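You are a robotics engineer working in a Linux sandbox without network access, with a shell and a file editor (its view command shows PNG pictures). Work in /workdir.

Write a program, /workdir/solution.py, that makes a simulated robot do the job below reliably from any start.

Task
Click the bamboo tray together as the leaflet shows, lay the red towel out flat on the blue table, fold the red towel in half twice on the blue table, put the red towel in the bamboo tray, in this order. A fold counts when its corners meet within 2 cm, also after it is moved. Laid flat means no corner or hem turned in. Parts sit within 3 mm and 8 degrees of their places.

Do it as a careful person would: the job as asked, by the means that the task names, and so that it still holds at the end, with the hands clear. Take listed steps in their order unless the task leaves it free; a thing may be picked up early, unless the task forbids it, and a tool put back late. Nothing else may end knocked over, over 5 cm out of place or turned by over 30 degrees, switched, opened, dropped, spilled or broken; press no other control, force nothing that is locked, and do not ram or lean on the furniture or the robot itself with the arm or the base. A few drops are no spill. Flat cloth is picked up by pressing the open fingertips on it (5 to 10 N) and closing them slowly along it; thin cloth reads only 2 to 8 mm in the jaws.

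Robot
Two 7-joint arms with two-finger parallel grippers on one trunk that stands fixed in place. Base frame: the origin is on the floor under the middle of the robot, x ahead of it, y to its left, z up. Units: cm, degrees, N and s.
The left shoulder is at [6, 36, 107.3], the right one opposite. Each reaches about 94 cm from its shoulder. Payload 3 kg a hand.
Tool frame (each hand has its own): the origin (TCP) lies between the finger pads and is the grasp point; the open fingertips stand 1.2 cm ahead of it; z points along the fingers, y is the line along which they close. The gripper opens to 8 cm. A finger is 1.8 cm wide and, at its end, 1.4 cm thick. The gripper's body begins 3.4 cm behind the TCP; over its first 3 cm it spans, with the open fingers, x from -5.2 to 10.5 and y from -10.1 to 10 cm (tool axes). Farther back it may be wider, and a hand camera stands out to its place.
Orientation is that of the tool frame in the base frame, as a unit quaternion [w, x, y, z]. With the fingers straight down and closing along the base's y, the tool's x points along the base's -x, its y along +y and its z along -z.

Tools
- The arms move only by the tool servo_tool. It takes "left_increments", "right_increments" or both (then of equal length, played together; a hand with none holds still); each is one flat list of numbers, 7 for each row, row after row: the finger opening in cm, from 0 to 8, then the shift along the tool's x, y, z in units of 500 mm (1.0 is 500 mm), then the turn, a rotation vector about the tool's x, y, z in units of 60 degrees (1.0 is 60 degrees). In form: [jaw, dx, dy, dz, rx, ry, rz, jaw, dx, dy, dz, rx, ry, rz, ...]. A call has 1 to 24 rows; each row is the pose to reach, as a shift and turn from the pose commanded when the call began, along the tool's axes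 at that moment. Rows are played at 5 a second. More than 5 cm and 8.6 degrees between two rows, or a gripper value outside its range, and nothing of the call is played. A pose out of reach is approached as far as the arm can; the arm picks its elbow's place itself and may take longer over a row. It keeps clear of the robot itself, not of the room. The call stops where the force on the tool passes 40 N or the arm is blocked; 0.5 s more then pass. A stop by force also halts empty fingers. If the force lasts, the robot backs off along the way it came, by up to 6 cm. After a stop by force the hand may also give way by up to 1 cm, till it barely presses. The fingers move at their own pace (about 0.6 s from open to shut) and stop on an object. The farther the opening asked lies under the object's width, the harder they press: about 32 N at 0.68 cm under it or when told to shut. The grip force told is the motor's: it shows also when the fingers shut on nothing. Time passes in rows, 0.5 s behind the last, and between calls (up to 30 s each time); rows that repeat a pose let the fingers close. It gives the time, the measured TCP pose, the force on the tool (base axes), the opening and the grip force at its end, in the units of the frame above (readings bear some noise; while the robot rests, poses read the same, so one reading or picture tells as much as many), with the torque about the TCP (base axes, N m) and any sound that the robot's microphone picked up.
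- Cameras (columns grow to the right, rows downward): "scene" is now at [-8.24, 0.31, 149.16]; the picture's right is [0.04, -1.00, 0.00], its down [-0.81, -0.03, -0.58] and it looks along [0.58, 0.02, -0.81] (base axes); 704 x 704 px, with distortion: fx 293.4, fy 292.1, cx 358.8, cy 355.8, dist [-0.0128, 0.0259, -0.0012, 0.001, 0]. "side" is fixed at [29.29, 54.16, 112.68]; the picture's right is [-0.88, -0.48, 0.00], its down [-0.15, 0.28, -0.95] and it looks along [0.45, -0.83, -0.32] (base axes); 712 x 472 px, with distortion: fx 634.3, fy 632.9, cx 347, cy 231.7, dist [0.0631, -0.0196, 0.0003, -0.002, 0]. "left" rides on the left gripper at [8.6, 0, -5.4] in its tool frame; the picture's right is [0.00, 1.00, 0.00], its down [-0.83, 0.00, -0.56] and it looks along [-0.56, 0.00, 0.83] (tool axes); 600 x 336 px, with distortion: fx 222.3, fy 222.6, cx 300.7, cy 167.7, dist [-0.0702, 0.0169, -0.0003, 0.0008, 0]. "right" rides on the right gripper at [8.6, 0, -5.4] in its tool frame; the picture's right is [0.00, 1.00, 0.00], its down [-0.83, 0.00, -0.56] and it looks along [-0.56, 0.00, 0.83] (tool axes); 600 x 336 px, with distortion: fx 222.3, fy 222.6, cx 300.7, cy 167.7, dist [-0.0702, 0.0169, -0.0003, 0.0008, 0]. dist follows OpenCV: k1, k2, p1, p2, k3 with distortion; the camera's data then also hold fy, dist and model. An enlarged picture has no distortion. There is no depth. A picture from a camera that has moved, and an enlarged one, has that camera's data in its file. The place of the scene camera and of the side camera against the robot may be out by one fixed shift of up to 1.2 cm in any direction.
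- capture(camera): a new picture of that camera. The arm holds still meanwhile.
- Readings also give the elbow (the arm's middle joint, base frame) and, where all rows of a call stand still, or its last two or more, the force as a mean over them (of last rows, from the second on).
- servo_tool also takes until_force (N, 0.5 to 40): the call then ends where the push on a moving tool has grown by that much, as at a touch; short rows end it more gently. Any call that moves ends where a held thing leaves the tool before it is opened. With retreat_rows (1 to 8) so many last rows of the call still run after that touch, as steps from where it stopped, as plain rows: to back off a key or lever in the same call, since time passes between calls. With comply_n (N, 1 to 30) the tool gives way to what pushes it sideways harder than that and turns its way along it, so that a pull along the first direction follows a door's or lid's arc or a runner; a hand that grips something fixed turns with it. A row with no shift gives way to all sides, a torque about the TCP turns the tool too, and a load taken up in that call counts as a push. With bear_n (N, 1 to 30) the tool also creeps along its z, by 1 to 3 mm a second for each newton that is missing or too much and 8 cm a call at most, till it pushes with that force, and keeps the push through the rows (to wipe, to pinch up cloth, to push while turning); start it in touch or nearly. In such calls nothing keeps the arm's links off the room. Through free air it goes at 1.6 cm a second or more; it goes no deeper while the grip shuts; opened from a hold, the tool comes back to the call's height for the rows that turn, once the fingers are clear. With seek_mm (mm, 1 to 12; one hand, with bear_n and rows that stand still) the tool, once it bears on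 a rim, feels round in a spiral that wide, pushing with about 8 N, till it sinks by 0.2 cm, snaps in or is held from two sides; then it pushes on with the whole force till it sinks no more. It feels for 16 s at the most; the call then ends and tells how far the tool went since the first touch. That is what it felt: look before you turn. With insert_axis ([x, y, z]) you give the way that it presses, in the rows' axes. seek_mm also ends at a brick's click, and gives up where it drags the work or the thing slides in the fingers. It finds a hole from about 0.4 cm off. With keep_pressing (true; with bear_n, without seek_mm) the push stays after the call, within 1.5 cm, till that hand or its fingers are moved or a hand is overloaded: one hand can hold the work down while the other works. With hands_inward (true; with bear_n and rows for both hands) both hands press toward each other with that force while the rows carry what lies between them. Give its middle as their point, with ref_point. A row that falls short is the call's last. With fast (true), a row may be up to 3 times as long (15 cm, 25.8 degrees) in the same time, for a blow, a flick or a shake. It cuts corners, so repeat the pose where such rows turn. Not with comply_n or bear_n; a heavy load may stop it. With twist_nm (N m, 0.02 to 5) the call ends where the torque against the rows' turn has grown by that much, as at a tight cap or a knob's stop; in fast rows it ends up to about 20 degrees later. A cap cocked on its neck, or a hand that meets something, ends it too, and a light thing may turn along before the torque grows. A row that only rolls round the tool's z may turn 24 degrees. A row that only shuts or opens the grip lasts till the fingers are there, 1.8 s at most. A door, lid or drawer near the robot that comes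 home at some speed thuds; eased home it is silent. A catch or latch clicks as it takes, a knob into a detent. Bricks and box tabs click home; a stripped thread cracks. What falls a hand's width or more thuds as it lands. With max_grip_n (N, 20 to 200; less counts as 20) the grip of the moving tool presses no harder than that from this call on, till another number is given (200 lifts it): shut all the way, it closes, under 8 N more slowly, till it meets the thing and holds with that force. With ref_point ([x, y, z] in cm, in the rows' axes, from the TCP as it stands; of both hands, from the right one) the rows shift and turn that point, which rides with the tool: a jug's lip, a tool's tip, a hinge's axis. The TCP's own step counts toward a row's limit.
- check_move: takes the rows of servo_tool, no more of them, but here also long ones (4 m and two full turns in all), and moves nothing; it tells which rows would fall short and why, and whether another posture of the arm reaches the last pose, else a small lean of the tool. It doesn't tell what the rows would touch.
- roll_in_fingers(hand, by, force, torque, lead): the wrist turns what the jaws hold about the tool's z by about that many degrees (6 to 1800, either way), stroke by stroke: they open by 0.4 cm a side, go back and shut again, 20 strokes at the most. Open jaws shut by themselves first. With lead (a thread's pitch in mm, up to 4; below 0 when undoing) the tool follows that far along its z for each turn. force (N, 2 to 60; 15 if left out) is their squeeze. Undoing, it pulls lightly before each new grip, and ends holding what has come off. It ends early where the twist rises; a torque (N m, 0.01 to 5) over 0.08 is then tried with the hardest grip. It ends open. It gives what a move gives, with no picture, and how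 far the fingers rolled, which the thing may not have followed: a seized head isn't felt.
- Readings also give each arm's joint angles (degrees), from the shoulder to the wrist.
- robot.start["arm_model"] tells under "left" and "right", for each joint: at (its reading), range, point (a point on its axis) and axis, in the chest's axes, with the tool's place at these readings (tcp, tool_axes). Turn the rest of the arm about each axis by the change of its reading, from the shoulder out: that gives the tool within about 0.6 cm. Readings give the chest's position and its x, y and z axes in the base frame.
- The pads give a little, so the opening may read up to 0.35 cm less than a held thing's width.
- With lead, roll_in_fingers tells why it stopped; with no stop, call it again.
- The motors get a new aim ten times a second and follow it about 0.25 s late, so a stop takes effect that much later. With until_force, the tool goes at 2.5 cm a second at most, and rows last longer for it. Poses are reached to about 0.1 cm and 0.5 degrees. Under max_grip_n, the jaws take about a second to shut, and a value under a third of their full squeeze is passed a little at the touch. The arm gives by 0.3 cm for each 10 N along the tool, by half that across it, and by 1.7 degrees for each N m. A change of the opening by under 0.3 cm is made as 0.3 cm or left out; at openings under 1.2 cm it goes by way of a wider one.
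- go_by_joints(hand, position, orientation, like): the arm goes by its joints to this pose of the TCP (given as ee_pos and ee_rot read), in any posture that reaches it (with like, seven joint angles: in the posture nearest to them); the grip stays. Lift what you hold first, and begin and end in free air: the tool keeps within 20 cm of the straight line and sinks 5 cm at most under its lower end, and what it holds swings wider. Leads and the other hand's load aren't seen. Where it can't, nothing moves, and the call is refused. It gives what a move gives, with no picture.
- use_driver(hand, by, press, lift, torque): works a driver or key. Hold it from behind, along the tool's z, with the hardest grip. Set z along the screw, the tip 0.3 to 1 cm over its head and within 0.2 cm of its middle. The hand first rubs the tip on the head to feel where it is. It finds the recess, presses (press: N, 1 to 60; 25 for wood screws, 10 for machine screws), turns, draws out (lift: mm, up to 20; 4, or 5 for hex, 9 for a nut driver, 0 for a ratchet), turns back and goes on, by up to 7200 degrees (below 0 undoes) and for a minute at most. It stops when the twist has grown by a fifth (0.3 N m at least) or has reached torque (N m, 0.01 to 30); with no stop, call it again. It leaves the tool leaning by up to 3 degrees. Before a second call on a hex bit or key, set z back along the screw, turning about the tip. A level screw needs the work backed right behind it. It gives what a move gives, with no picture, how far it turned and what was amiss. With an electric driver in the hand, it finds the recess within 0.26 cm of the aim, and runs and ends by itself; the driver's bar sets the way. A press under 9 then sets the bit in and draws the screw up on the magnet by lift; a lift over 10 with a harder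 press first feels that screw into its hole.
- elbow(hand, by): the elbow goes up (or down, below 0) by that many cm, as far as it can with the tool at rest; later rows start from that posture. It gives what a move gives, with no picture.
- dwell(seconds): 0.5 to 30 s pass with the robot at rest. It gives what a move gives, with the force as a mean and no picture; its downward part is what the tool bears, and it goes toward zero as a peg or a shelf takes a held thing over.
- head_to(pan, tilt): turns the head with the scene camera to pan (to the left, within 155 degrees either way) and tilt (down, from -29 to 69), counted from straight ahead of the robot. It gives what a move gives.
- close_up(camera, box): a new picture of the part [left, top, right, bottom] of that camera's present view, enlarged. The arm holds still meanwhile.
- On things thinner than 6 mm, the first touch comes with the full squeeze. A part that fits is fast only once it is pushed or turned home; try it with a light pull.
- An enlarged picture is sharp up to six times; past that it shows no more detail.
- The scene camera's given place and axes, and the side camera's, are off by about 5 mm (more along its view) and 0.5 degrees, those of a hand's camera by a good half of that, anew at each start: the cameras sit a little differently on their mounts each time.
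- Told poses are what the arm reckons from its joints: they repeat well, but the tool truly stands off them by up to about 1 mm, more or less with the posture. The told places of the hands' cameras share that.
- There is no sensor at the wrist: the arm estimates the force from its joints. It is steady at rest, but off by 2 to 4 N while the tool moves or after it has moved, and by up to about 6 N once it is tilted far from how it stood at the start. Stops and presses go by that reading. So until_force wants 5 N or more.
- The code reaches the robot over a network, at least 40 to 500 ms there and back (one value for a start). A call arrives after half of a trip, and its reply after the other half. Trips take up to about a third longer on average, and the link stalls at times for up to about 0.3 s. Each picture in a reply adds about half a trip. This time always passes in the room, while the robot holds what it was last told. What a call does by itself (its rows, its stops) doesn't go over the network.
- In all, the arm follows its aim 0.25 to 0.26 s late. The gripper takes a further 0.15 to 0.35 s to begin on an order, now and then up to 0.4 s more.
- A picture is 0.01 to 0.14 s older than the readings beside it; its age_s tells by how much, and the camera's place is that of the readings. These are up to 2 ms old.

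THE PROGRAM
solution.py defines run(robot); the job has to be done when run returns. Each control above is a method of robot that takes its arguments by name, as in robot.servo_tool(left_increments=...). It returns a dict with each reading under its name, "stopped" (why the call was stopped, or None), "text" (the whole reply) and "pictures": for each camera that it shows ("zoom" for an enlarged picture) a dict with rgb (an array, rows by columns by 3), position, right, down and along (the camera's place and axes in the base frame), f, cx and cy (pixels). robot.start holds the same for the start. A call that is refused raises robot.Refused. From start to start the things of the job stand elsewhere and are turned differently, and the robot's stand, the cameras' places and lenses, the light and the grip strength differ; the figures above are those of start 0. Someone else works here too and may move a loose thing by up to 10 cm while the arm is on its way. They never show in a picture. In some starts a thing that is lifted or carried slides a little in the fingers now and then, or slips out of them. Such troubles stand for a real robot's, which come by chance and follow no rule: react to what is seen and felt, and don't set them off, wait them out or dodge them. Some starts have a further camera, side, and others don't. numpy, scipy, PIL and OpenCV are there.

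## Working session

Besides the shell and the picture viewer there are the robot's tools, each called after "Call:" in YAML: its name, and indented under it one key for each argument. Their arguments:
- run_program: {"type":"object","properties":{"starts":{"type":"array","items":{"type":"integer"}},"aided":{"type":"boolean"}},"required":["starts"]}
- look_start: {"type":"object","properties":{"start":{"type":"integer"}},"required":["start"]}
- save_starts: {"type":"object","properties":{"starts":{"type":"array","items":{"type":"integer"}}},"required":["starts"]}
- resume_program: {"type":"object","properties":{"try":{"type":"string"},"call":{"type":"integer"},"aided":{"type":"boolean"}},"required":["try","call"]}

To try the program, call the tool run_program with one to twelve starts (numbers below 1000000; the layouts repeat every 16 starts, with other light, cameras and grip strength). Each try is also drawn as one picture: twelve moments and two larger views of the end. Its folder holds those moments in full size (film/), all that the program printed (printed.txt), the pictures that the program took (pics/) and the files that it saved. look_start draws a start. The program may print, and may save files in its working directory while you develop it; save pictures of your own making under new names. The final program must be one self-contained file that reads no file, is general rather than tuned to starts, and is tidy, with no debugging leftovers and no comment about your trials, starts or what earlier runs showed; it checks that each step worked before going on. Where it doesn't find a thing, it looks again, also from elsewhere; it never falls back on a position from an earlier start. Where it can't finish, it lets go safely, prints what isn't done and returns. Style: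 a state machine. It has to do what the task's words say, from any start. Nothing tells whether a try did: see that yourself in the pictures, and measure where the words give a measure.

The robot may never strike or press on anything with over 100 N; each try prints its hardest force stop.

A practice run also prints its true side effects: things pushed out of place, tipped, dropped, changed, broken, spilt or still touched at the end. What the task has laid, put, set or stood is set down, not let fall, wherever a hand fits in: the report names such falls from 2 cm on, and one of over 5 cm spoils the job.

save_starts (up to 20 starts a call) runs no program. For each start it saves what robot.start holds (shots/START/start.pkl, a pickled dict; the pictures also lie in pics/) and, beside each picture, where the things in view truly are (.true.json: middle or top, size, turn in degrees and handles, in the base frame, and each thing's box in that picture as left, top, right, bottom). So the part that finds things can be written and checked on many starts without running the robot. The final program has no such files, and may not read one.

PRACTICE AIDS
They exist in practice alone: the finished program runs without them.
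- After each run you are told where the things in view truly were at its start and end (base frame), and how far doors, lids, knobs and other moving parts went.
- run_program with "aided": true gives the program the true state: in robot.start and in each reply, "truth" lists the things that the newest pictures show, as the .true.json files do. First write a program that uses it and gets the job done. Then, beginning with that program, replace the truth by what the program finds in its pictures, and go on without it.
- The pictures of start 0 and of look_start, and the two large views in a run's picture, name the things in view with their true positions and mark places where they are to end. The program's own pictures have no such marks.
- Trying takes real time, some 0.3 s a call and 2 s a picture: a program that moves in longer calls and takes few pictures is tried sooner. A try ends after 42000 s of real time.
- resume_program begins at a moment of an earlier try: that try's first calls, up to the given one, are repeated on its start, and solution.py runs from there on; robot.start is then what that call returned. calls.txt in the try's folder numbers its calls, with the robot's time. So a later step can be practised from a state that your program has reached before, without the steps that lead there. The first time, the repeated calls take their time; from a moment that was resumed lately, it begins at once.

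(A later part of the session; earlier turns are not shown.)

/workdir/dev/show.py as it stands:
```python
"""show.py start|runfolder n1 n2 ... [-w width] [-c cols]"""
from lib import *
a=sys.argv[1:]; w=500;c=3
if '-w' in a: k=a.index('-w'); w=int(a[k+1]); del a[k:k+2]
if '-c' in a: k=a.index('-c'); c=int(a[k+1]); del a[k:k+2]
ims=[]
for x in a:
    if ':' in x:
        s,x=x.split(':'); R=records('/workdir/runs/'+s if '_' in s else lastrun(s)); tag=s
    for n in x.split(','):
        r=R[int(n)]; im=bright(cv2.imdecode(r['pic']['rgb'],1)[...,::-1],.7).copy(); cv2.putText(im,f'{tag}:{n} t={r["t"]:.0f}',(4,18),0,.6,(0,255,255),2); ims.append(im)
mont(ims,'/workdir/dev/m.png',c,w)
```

```bash
cd /workdir/dev; python3 show.py 024_start255:36,37,38,40,41,43,44,46,47,49,52,55,57,60 -w 400 -c 5; grep -A200 'CLOTH begins' ../runs/024_start255/log.txt | grep -E 'seen|hold|hem|from above' | cut -c1-250
```

```text
 323.3    seen [56.25 14.5  55.5  -4.5  76.   -2.   72.5  14.5 ] true [54.6, 15.2, 76.2, 56.1, -4.6, 74.1, 75.0, -2.3, 74.5, 75.1, 11.8, 74.1] 80.20 0.23
 327.5   from above [56.5  14.75 55.25 -5.   74.75 -4.25 78.25  8.5 ] [ 2.31  0.81 15.31  0.25]
 330.6   hold Hold([57.07  4.8  74.7 ] way 86 span 13.4 (90, 90) lean [-0.  0.]) side 0 wanted [3, 1] 0
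 369.7   hem 38 [] [83.6, 21.9, 106.7, 86.3, -5.2, 122.7, 84.4, 5.7, 97.6, 82.5, 35.4, 106.3] 129.40 0.11
 385.5    seen [41.   25.5  43.5  -7.25 79.75  5.25 66.75 37.5 ] true [58.0, 22.0, 74.1, 48.2, -4.5, 76.4, 79.9, 5.3, 74.1, 66.8, 37.7, 74.1] 77.10 0.70
 385.5   hold Hold([72.13 20.93 75.02] way 112 span 28.4 (90, 90) lean [-19.48  -7.85]) side 2 wanted [2] 0
 410.3   hem 41 [2.] [81.2, 29.7, 79.8, 80.1, -3.0, 80.5, 84.1, 0.8, 125.1, 83.2, 28.1, 124.2] 127.80 0.13
 431.9    seen [40.75 30.75 40.75  0.   68.75 -2.75 69.5  31.5 ] true [69.4, 31.8, 74.1, 68.7, -3.2, 74.1, 44.9, -0.8, 74.8, 43.3, 30.3, 74.3] 78.70 0.58
 431.9   hold Hold([67.92 14.4  74.7 ] way 89 span 27.9 (90, 90) lean [-0.  0.]) side 2 wanted [3, 1] 1
 453.2   hem 44 [3.] [84.0, 26.2, 125.9, 84.4, 0.6, 126.1, 77.8, -4.2, 79.6, 78.4, 29.8, 79.3] 128.00 0.09
 473.6    seen [40.75 27.5  42.25 -7.25 74.75 -4.75 73.25 29.5 ] true [46.1, 27.7, 74.5, 49.6, -3.5, 74.2, 74.8, -5.0, 74.1, 72.6, 29.5, 74.8] 77.70 0.70
 473.6   hold Hold([42.69 10.18 74.7 ] way 92 span 28.4 (90, 90) lean [-0. -0.]) side 0 wanted [3, 1] 2
 499.9   hem 47 [15.5] [83.7, 30.5, 125.6, 82.8, -3.0, 124.7, 81.2, -6.8, 90.6, 82.4, 27.0, 88.0] 129.70 0.12
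 519.9    seen [41.75 27.5  45.75 -6.75 77.   -6.25 77.   28.  ] true [46.0, 28.6, 74.1, 52.5, -5.2, 74.2, 76.9, -6.9, 74.1, 76.6, 27.9, 74.6] 77.50 0.72
 519.9   hold Hold([75.8  10.88 74.93] way 90 span 27.9 (90, 90) lean [-15.   0.]) side 2 wanted [2] 0
 541.5   hem 50 [3.] [77.2, 28.9, 78.5, 77.6, -4.6, 80.6, 83.9, 0.7, 126.0, 81.9, 28.5, 122.7] 127.00 0.10
 557.1    seen [40.75 27.5  40.   -3.5  74.5  -2.75 73.   30.25] true [73.8, 30.2, 74.4, 72.0, -2.7, 74.1, 45.2, -2.1, 74.4, 42.8, 28.3, 75.2] 77.50 0.68
 557.1   hold Hold([57.22 -1.93 75.02] way 1 span 28.1 (90, 270) lean [-0.46 21.  ]) side 1 wanted [3, 1] 1
 586.7   hem 53 [19.5] [81.2, 36.9, 98.5, 84.4, 29.5, 125.7, 81.6, -3.0, 127.4, 75.7, -5.6, 94.4] 127.70 0.17
 608.7    seen [41.25 31.25 42.25 -9.   73.   -7.75 65.25 36.5 ] true [65.1, 36.6, 74.1, 45.1, 28.0, 74.2, 42.2, -3.7, 76.0, 70.2, -6.8, 74.1] 76.80 0.70
 608.7   hold Hold([67.94 14.17 74.7 ] way 100 span 38.5 (90, 90) lean [-0. -0.]) side 2 wanted [2] 0
 650.8    seen [44.   35.25 42.75 -6.5  77.5  -6.   78.5  35.5 ] true [78.4, 35.8, 74.1, 44.9, 35.3, 75.6, 42.2, -5.4, 74.8, 72.1, -4.8, 74.1] 77.60 0.89
 650.8   hold Hold([76.8  14.78 75.02] way 89 span 35.1 (90, 90) lean [-20.99   0.51]) side 2 wanted [3, 1] 1
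 677.2   hem 58 [16.] [83.7, 30.5, 126.5, 77.1, 32.0, 96.0, 77.5, -8.2, 92.0, 84.9, -4.2, 118.6] 127.20 0.14
 697.8    seen [40.75 31.5  41.5  -6.75 72.25 -8.5  67.5  33.75] true [44.5, 31.7, 74.3, 66.0, 32.0, 74.1, 72.0, -8.0, 75.1, 45.1, -3.1, 75.8] 77.90 0.75
 697.8   hold Hold([68.68 12.49 74.7 ] way 96 span 36.1 (90, 90) lean [-0. -0.]) side 2 wanted [2] 0
```

View /workdir/dev/m.png

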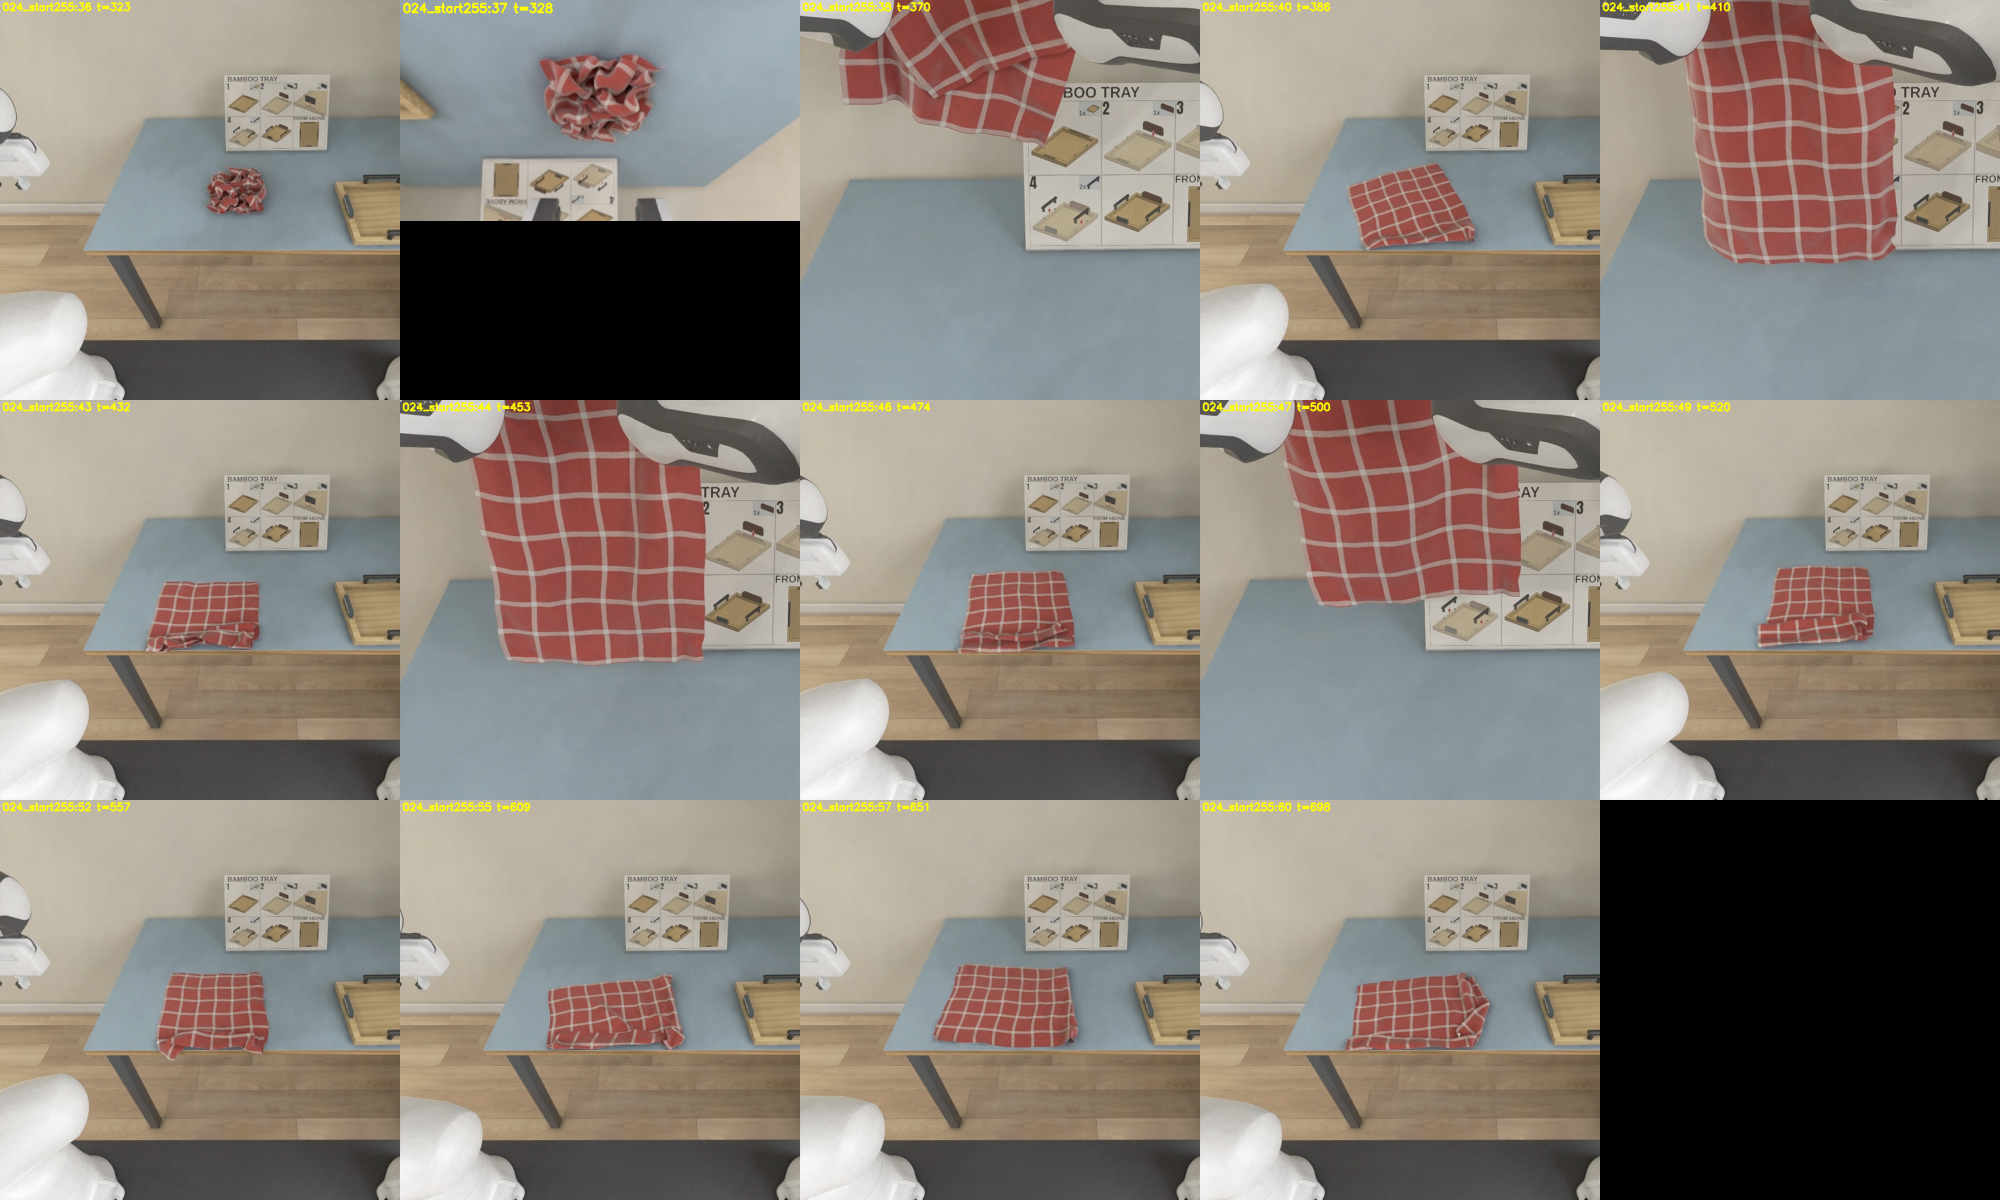

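```bash
cd /workdir/dev; python3 show.py 024_start246:37,38,40,41,43 024_start249:37,38,40,41,43 024_start251:39,40,42,43,45 024_start253:37,38,40,41,43 -w 400 -c 5; for s in 246 249 251 253; do grep -A200 'CLOTH begins' ../runs/024_start$s/log.txt | grep -E 'seen|hold|option|check' | cut -c1-200 | head -12; echo; done
```

```text
 302.1    seen [56.99 25.25 55.24  5.75 73.99  6.5  77.74 19.25] true [54.6, 25.2, 76.2, 56.1, 5.4, 74.1, 75.0, 7.8, 74.5, 75.1, 21.8, 74.1] 80.20 0.23
 308.4    option -8.30 Hold([64.21  6.7  74.7 ] way 1 span 28.0 (90, 270) lean [-0.  0.])
 308.4     check right hand would fall short: row 10 (row 10: joint 7 at its end (1 is at the shoulder); short by 1.3 cm and 55.0 degrees; another posture of the arm reaches the last pose)
 308.4    option -6.11 Hold([66.28 20.72 75.02] way -16 span 28.0 (90, 270) lean [ -5.8  -20.18])
 308.4     check left hand would fall short: row 6 (row 6: joint 1, 2 at its end (1 is at the shoulder); short by 2.4 cm and 0.0 degrees; another posture of the arm reaches the last pose)
 308.4    option -4.80 Hold([56.31 15.05 74.7 ] way 86 span 28.0 (90, 90) lean [-0.  0.])
 308.4   hold Hold([56.31 15.05 74.7 ] way 86 span 13.4 (90, 90) lean [-0.  0.]) side 0 wanted [3, 1] 0
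 356.5    seen [41.49 25.25 43.24 -6.25 79.74  9.5  64.24 36.25] true [61.2, 19.8, 74.1, 49.4, -4.2, 74.1, 79.7, 9.3, 74.1, 64.4, 34.6, 74.1] 77.60 0.64
 356.5    option -6.73 Hold([43.56  9.57 74.7 ] way 93 span 28.0 (90, 90) lean [-0. -0.])
 356.5   hold Hold([43.56  9.57 74.7 ] way 93 span 25.1 (90, 90) lean [-0. -0.]) side 0 wanted [2] 0
 409.5    seen [43.74 33.5  43.74 -2.5  77.74 10.5  72.74 34.25] true [61.5, 26.8, 74.1, 44.1, -2.8, 74.1, 77.5, 10.0, 74.1, 64.5, 31.8, 74.1] 76.90 0.59
 409.5    option -8.22 Hold([44.94 15.5  74.7 ] way 90 span 29.6 (90, 90) lean [-0.  0.])

 258.7    seen [57.06 35.75 55.31 16.   73.56 16.5  77.81 30.  ] true [54.7, 35.1, 76.2, 56.1, 15.4, 74.1, 75.0, 17.7, 74.5, 75.1, 31.8, 74.1] 80.20 0.23
 265.0    option -9.38 Hold([63.29 16.57 74.82] way 1 span 28.0 (90, 270) lean [ 0.11 -8.  ])
 265.0     check right hand would fall short: row 10 (row 10: joint 7 at its end (1 is at the shoulder); short by 1.4 cm and 55.0 degrees; another posture of the arm reaches the last pose)
 265.0    option -4.73 Hold([55.63 24.92 74.82] way 86 span 28.0 (90, 90) lean [-7.98  0.51])
 265.0   hold Hold([55.63 24.92 74.82] way 86 span 13.1 (90, 90) lean [-7.98  0.51]) side 0 wanted [3, 1] 0
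 317.2    seen [40.81 26.5  46.56 -8.25 80.31 11.75 69.81 33.25] true [58.4, 22.0, 74.1, 47.5, -7.7, 74.1, 80.0, 11.4, 74.1, 60.6, 33.6, 74.1] 76.70 0.64
 317.2    option -7.85 Hold([44.87  9.32 74.7 ] way 99 span 28.8 (90, 90) lean [-0. -0.])
 317.2   hold Hold([44.87  9.32 74.7 ] way 99 span 28.8 (90, 90) lean [-0. -0.]) side 0 wanted [2] 0
 357.7    seen [41.81 26.5  44.06 -5.25 80.31  7.5  72.56 32.  ] true [57.9, 23.4, 74.1, 48.8, -4.9, 74.1, 80.0, 7.3, 74.1, 64.9, 28.4, 74.1] 77.20 0.63
 357.7    option -7.16 Hold([44.13 10.71 74.7 ] way 94 span 28.0 (90, 90) lean [-0. -0.])
 357.7   hold Hold([44.13 10.71 74.7 ] way 94 span 25.4 (90, 90) lean [-0. -0.]) side 0 wanted [2] 0
 422.7    seen [42.56 29.25 42.31 -1.5  75.56  3.25 73.56 29.75] true [55.4, 28.6, 74.1, 55.9, -3.3, 74.1, 75.4, 3.1, 74.1, 66.4, 29.3, 74.1] 77.30 0.59

 301.5    seen [56.96 30.   55.96 10.5  75.71 12.5  73.21 29.5 ] true [54.7, 30.1, 76.2, 56.1, 10.4, 74.1, 75.0, 12.7, 74.5, 75.1, 26.8, 74.1] 80.20 0.23
 308.6    option -9.06 Hold([63.93 11.95 74.7 ] way 2 span 28.0 (90, 270) lean [-0.  0.])
 308.6     check right hand would fall short: row 10 (row 10: joint 7 at its end (1 is at the shoulder); short by 1.3 cm and 55.0 degrees; another posture of the arm reaches the last pose)
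 308.6    option -6.93 Hold([66.24 25.6  75.02] way -17 span 28.0 (90, 270) lean [ -6.14 -20.08])
 308.6     check left hand would fall short: row 5 (row 5: the arm would meet the other arm; short by 5.9 cm and 0.0 degrees; another posture of the arm reaches the last pose)
 308.6    option -4.67 Hold([56.41 20.16 74.7 ] way 86 span 28.0 (90, 90) lean [-0.  0.])
 308.6   hold Hold([56.41 20.16 74.7 ] way 86 span 13.2 (90, 90) lean [-0.  0.]) side 0 wanted [3, 1] 0
 366.9    seen [41.46 28.   46.96 -8.   79.46 12.   69.21 33.75] true [60.0, 17.5, 74.1, 49.3, -3.3, 74.1, 79.1, 11.8, 74.1, 61.1, 29.8, 74.1] 78.40 0.62
 366.9    option -8.23 Hold([62.58  3.02 74.82] way 32 span 31.8 (90, 270) lean [-4.19  6.81])
 366.9   hold Hold([62.58  3.02 74.82] way 32 span 31.8 (90, 270) lean [-4.19  6.81]) side 1 wanted [2] 0
 412.4    seen [41.96 30.5  43.96 -7.25 75.21 -7.75 70.21 32.25] true [74.2, -4.3, 74.1, 49.4, -11.0, 77.1, 45.8, 29.6, 74.3, 70.0, 32.7, 74.1] 77.10 0.70
 412.4    option -15.97 Hold([71.52 12.1  74.82] way 97 span 33.9 (90, 90) lean [-7.94 -0.99])

 287.8    seen [57.04 35.5  55.29 16.   73.29 16.25 77.54 30.  ] true [54.6, 35.2, 76.2, 56.1, 15.4, 74.1, 75.0, 17.8, 74.5, 75.1, 31.8, 74.1] 80.20 0.23
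 294.0    option -9.12 Hold([64.62 16.82 74.82] way 2 span 28.0 (90, 270) lean [ 0.3  -7.99])
 294.0     check right hand would fall short: row 10 (row 10: joint 7 at its end (1 is at the shoulder); short by 1.3 cm and 55.0 degrees; another posture of the arm reaches the last pose)
 294.0    option -4.77 Hold([56.61 25.18 74.82] way 86 span 28.0 (90, 90) lean [-7.98  0.5 ])
 294.0   hold Hold([56.61 25.18 74.82] way 86 span 13.6 (90, 90) lean [-7.98  0.5 ]) side 0 wanted [3, 1] 0
 349.4    seen [40.79 28.25 43.04 -6.25 76.79  5.5  73.04 31.75] true [57.0, 25.5, 74.1, 48.9, -7.3, 74.1, 77.7, 7.9, 74.1, 64.6, 29.6, 74.1] 77.30 0.60
 349.4    option -8.49 Hold([43.11 11.08 74.7 ] way 94 span 28.2 (90, 90) lean [-0. -0.])
 349.4   hold Hold([43.11 11.08 74.7 ] way 94 span 28.2 (90, 90) lean [-0. -0.]) side 0 wanted [2] 0
 389.8    seen [42.54 27.25 43.04 -5.75 80.54  5.25 76.29 30.25] true [55.8, 26.4, 74.1, 47.8, -7.6, 74.2, 81.7, 6.0, 74.1, 71.9, 22.0, 74.1] 77.10 0.67
 389.8    option -7.62 Hold([43.99 10.77 74.7 ] way 91 span 28.0 (90, 90) lean [-0. -0.])
 389.8   hold Hold([43.99 10.77 74.7 ] way 91 span 26.6 (90, 90) lean [-0. -0.]) side 0 wanted [2] 0
 446.2    seen [43.29 33.75 39.29  1.5  79.29  6.   73.29 40.  ] true [55.0, 31.6, 74.1, 43.9, -0.8, 74.1, 79.1, 5.8, 74.1, 73.2, 40.3, 74.1] 76.80 0.74
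```

View /workdir/dev/m.png

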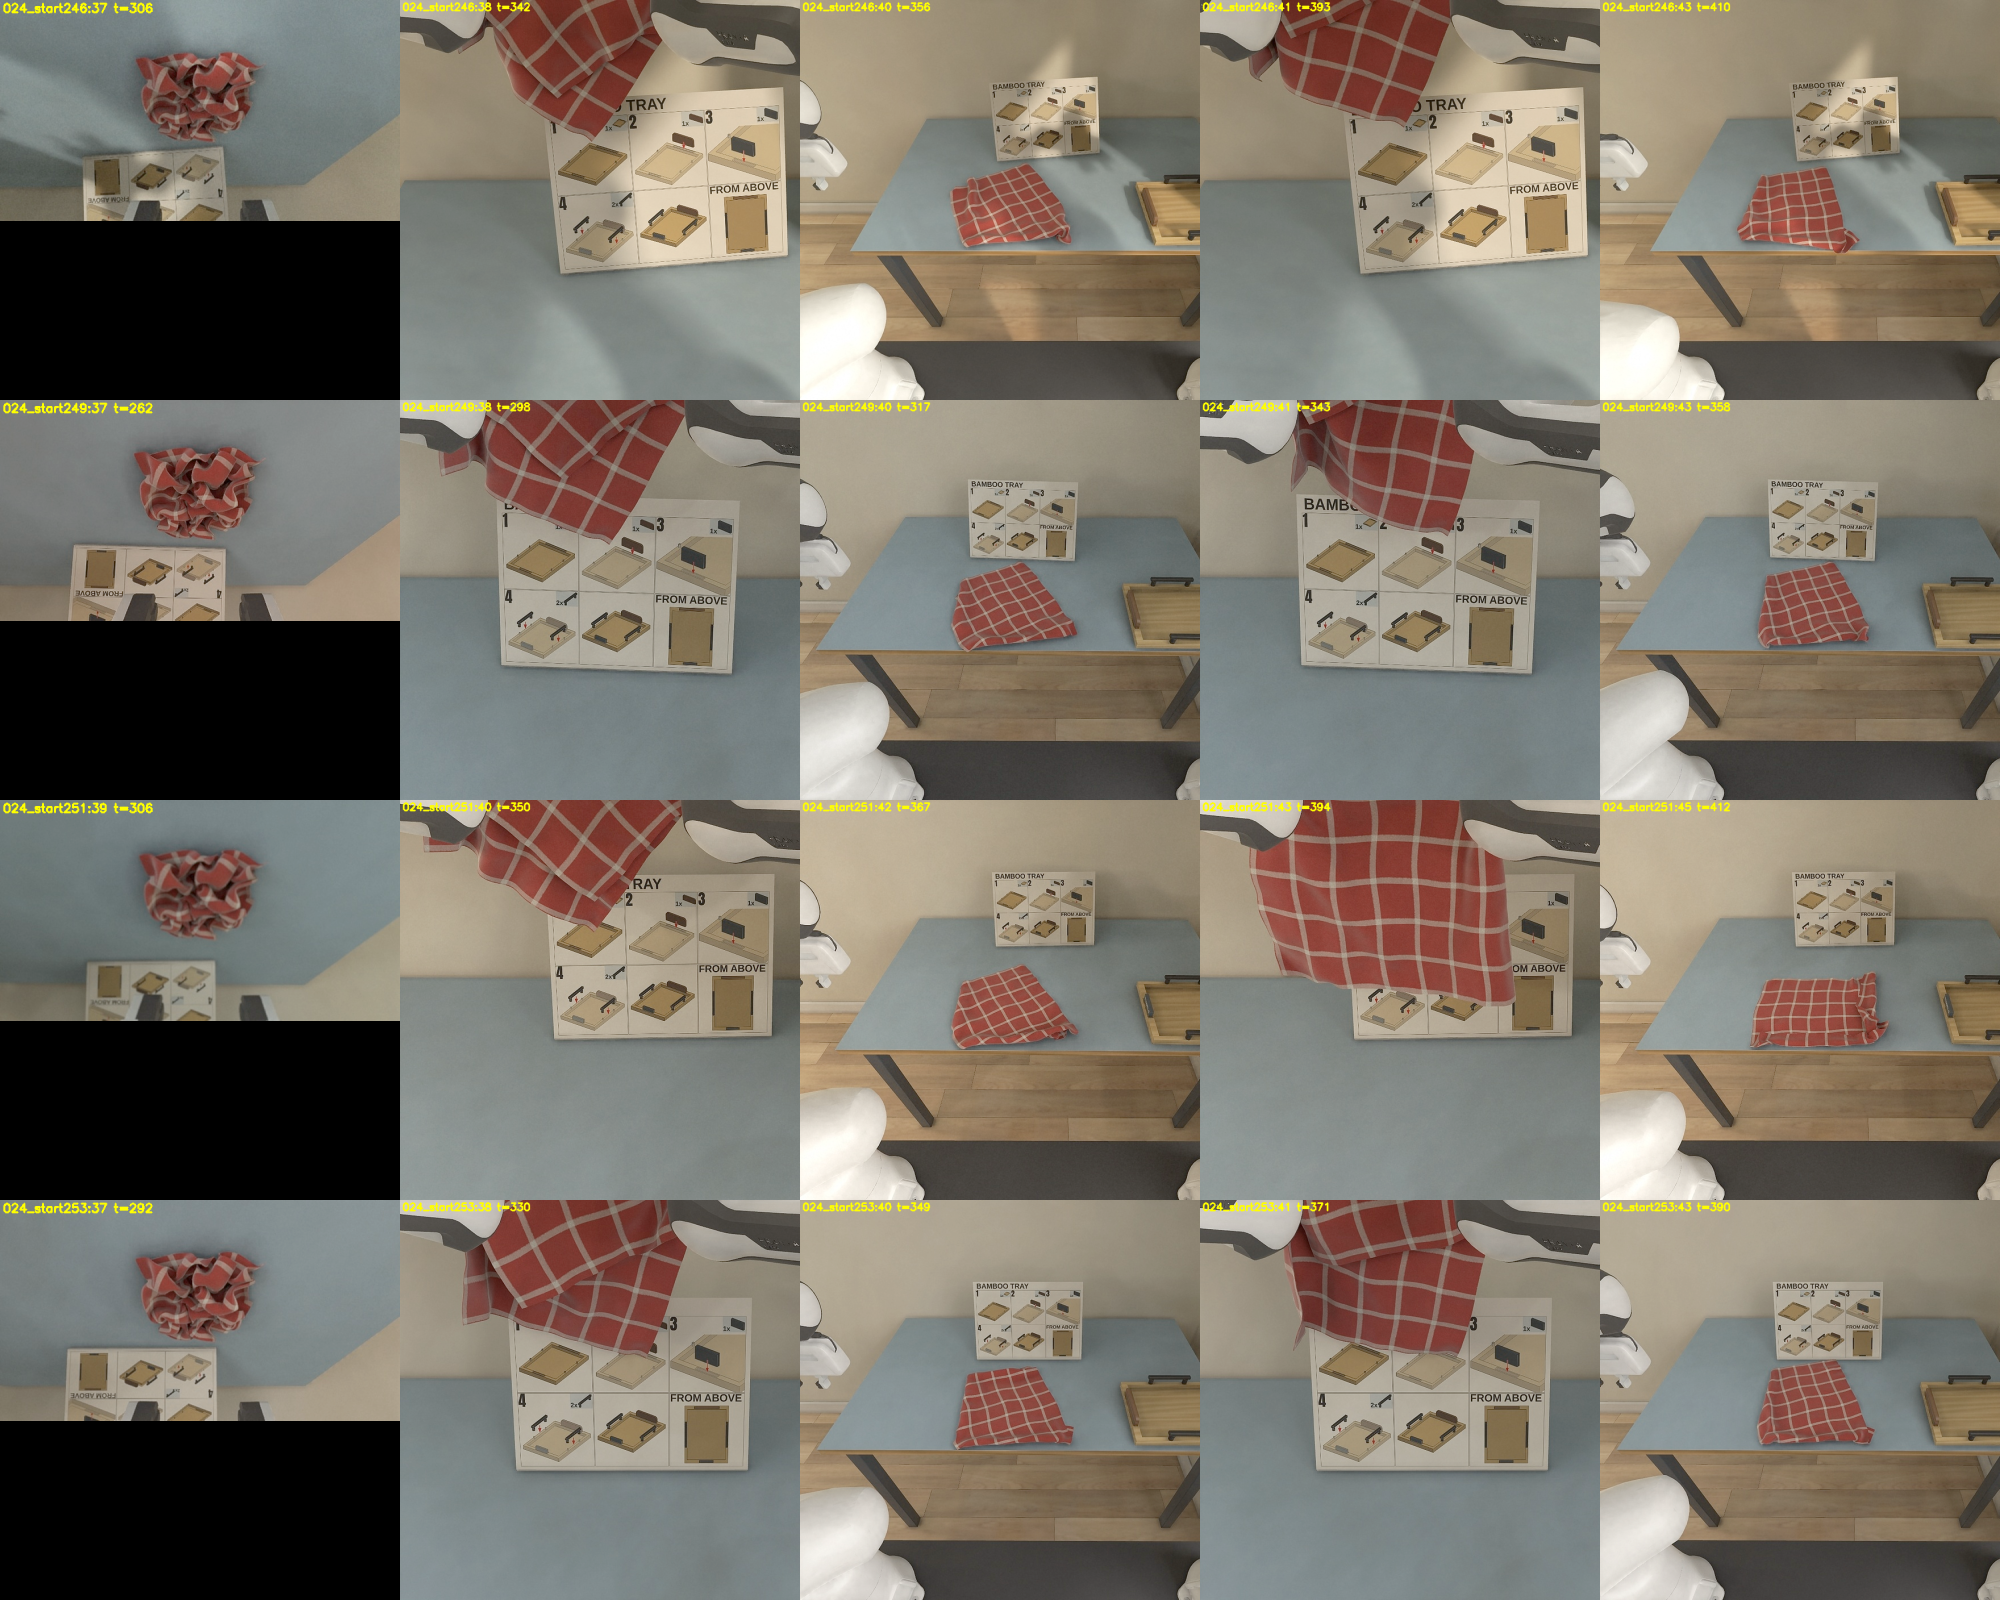

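```bash
cd /workdir/dev; python3 show.py 024_start250:36,37,38,39,40,41,42,43,44,45,48,49,50,51,52,53,54,55,56,57 -w 400 -c 5; for s in 250; do grep -A200 'CLOTH begins' ../runs/024_start$s/log.txt | grep -E 'seen|hold|hem|peek|!' | cut -c1-260 | head -32; echo; done
```

```text
 278.4    seen [56.68 20.   55.68  0.5  76.18  3.   72.68 19.5 ] true [54.7, 20.1, 76.2, 56.1, 0.4, 74.1, 75.0, 2.7, 74.5, 75.1, 16.8, 74.1] 80.20 0.23
 284.8   hold Hold([63.79  2.07 74.7 ] way 1 span 12.9 (90, 270) lean [-0.  0.]) side 1 wanted [3, 1] 0
 330.9   hem 36 [20.5] [76.8, -3.4, 93.7, 85.7, -3.8, 116.9, 85.2, 30.6, 122.5, 80.1, 33.0, 104.7] 129.30 0.16
 339.0    peek 37 [array([44.96, 29.16, 74.74]), array([44.92, -2.08, 74.94])] [68.7, -7.9, 74.1, 49.5, 0.0, 74.2, 54.9, 30.3, 74.5, 54.7, 34.6, 74.1] 77.30 0.58 GAPS [20.8, 40.6, 30.8, 44.7, 35.0, 4.3]
 353.8      ! joints [] [] [('left', [35.03, 49.84, 108.05], [-3, -45, -20, 155, -15, 69, -12]), ('right', [34.97, -49.99, 107.99], [-26, -42, 0, 156, 0, 67, -26])]
 353.8    seen [41.68 33.25 42.18 -7.5  68.68 -8.25 58.18 34.75] true [68.6, -8.3, 74.1, 48.7, -1.7, 75.5, 55.8, 27.8, 74.4, 54.7, 35.7, 74.1] 77.30 0.59
 353.8   hold Hold([62.27 12.97 74.7 ] way 104 span 37.9 (90, 90) lean [-0. -0.]) side 2 wanted [2] 0
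 385.9    peek 39 [array([76.94, 31.41, 74.92]), array([76.95, -4.39, 74.96])] [78.4, -5.7, 74.1, 43.7, -9.3, 74.1, 43.3, 33.8, 74.1, 76.2, 27.2, 74.1] 76.90 0.88
 393.3    seen [44.18 36.75 43.93 -9.25 78.43 -8.75 79.93 33.75] true [78.3, -9.1, 74.1, 43.7, -9.2, 74.1, 43.3, 33.8, 74.1, 76.2, 27.0, 74.1] 75.70 0.90
 393.3   hold Hold([45.26 13.74 74.7 ] way 90 span 39.6 (90, 90) lean [-0.  0.]) side 0 wanted [0] 1
 415.9   hem 41 [25.5] [85.9, -10.0, 99.2, 82.6, -3.9, 123.5, 82.3, 32.1, 121.6, 81.8, 30.3, 96.2] 128.50 0.14
 424.1    peek 42 [array([44.92, 30.87, 74.73]), array([44.97, -3.86, 74.72])] [78.1, -9.0, 74.1, 43.2, -5.5, 74.1, 43.8, 28.4, 74.1, 73.0, 31.7, 74.8] 77.10 0.85
 430.9    seen [43.68 34.75 42.93 -8.   78.18 -8.25 79.93 34.25] true [77.8, -8.8, 74.1, 42.9, -8.2, 74.1, 44.1, 28.5, 74.1, 73.0, 31.7, 74.8] 76.40 0.88
 430.9   hold Hold([77.86 13.05 75.02] way 88 span 36.1 (90, 90) lean [-20.98   0.86]) side 2 wanted [2] 2
 463.1    peek 44 [array([76.98, 30.52, 74.97]), array([77.01, -3.61, 74.92])] [77.5, -5.1, 74.1, 43.0, -9.6, 74.1, 41.5, 39.6, 74.1, 68.3, 29.9, 74.2] 76.40 0.89
 470.3    seen [41.68 39.5  42.93 -9.25 77.68 -8.   76.43 33.  ] true [77.5, -8.4, 74.1, 43.0, -9.6, 74.1, 41.4, 39.6, 74.1, 68.4, 30.1, 74.6] 76.50 0.91
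 470.3   hold Hold([60.26 -7.43 74.93] way 182 span 28.4 (270, 90) lean [  0.54 -14.99]) side 1 wanted [3, 1] 3
 485.4      ! {} ['left hand out of reach, approached as far as the arm can: row 3 (row 3: the arm would meet the other arm; shor'] [('left', array([47.59, 91.85])), ('right', array([33.9 , 92.47]))] [('left', [48.74, -7.89, 81.62], [104, 73, -71, 98, 60, 73, 
 493.2      ! {} ['left hand out of reach, approached as far as the arm can: row 1 (row 1: the arm would meet the other arm; shor'] [('left', array([10.23,  0.16])), ('right', array([7.95, 0.  ]))] [('left', [48.72, -7.55, 78.96], [104, 68, -66, 107, 74, 62, -
 494.6      ! {'fast': True} ['left hand out of reach, approached as far as the arm can: row 1 (row 1: the arm would meet the other arm; shor'] [('left', array([64.22, 87.73])), ('right', array([59.69, 92.3 ]))] [('left', [48.68, -7.58, 83.07], [106, 66, -70, 
 506.9      ! joints [] [] [('left', [34.97, 50.01, 108.0], [7, -48, -28, 154, -22, 71, -6]), ('right', [34.91, -50.06, 107.76], [10, -50, -32, 155, -24, 72, -4])]
 506.9    seen [ 41.18  37.5   44.18 -10.75  76.68  -9.    76.18  32.25] true [77.8, -8.7, 74.1, 44.1, -11.0, 74.1, 41.1, 37.9, 74.1, 68.4, 30.1, 74.8] 76.00 0.90
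 506.9   hold Hold([75.23 11.61 74.93] way 91 span 34.9 (90, 90) lean [-15.    -0.18]) side 2 wanted [2] 0
 541.2    peek 48 [array([76.92, 29.77, 74.98]), array([76.98, -2.63, 75.04])] [79.9, -3.7, 74.3, 44.8, -8.0, 74.1, 44.2, 41.3, 74.1, 70.2, 26.9, 74.4] 76.30 0.84
 548.5    seen [43.93 40.75 44.93 -7.5  79.68 -5.5  79.18 32.75] true [80.0, -5.9, 74.1, 44.9, -7.6, 74.1, 44.1, 41.4, 74.1, 70.4, 27.9, 74.8] 76.40 0.88
 548.5   hold Hold([45.63 16.65 74.7 ] way 91 span 41.9 (90, 90) lean [-0. -0.]) side 0 wanted [0] 0
 572.7   hem 50 [] [86.0, -10.6, 98.4, 82.8, -6.1, 123.8, 82.5, 34.5, 124.5, 80.5, 30.0, 99.9] 128.60 0.16
 580.8    peek 51 [array([44.98, 33.09, 74.8 ]), array([44.94, -6.03, 74.77])] [78.2, -10.9, 74.1, 43.6, -7.7, 74.1, 44.0, 34.8, 74.1, 72.6, 32.2, 74.8] 76.90 0.91
 588.1    seen [44.68 37.5  42.43 -9.   77.43 -9.   79.43 32.5 ] true [77.2, -10.2, 74.1, 42.2, -9.1, 74.1, 45.3, 38.3, 74.1, 72.5, 32.2, 74.8] 76.80 0.94
 588.1   hold Hold([44.76 14.19 74.7 ] way 87 span 40.2 (90, 90) lean [-0.  0.]) side 0 wanted [3, 1] 1
 615.7   hem 53 [25.5] [84.3, -10.6, 98.4, 82.7, -4.8, 123.8, 82.3, 32.6, 124.2, 82.9, 31.5, 99.7] 128.40 0.15
 623.6    peek 54 [array([45.  , 31.46, 74.68]), array([44.92, -4.46, 74.79])] [78.2, -9.5, 74.1, 43.8, -6.1, 74.1, 43.8, 33.0, 74.1, 72.1, 32.9, 74.8] 76.60 0.89
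```

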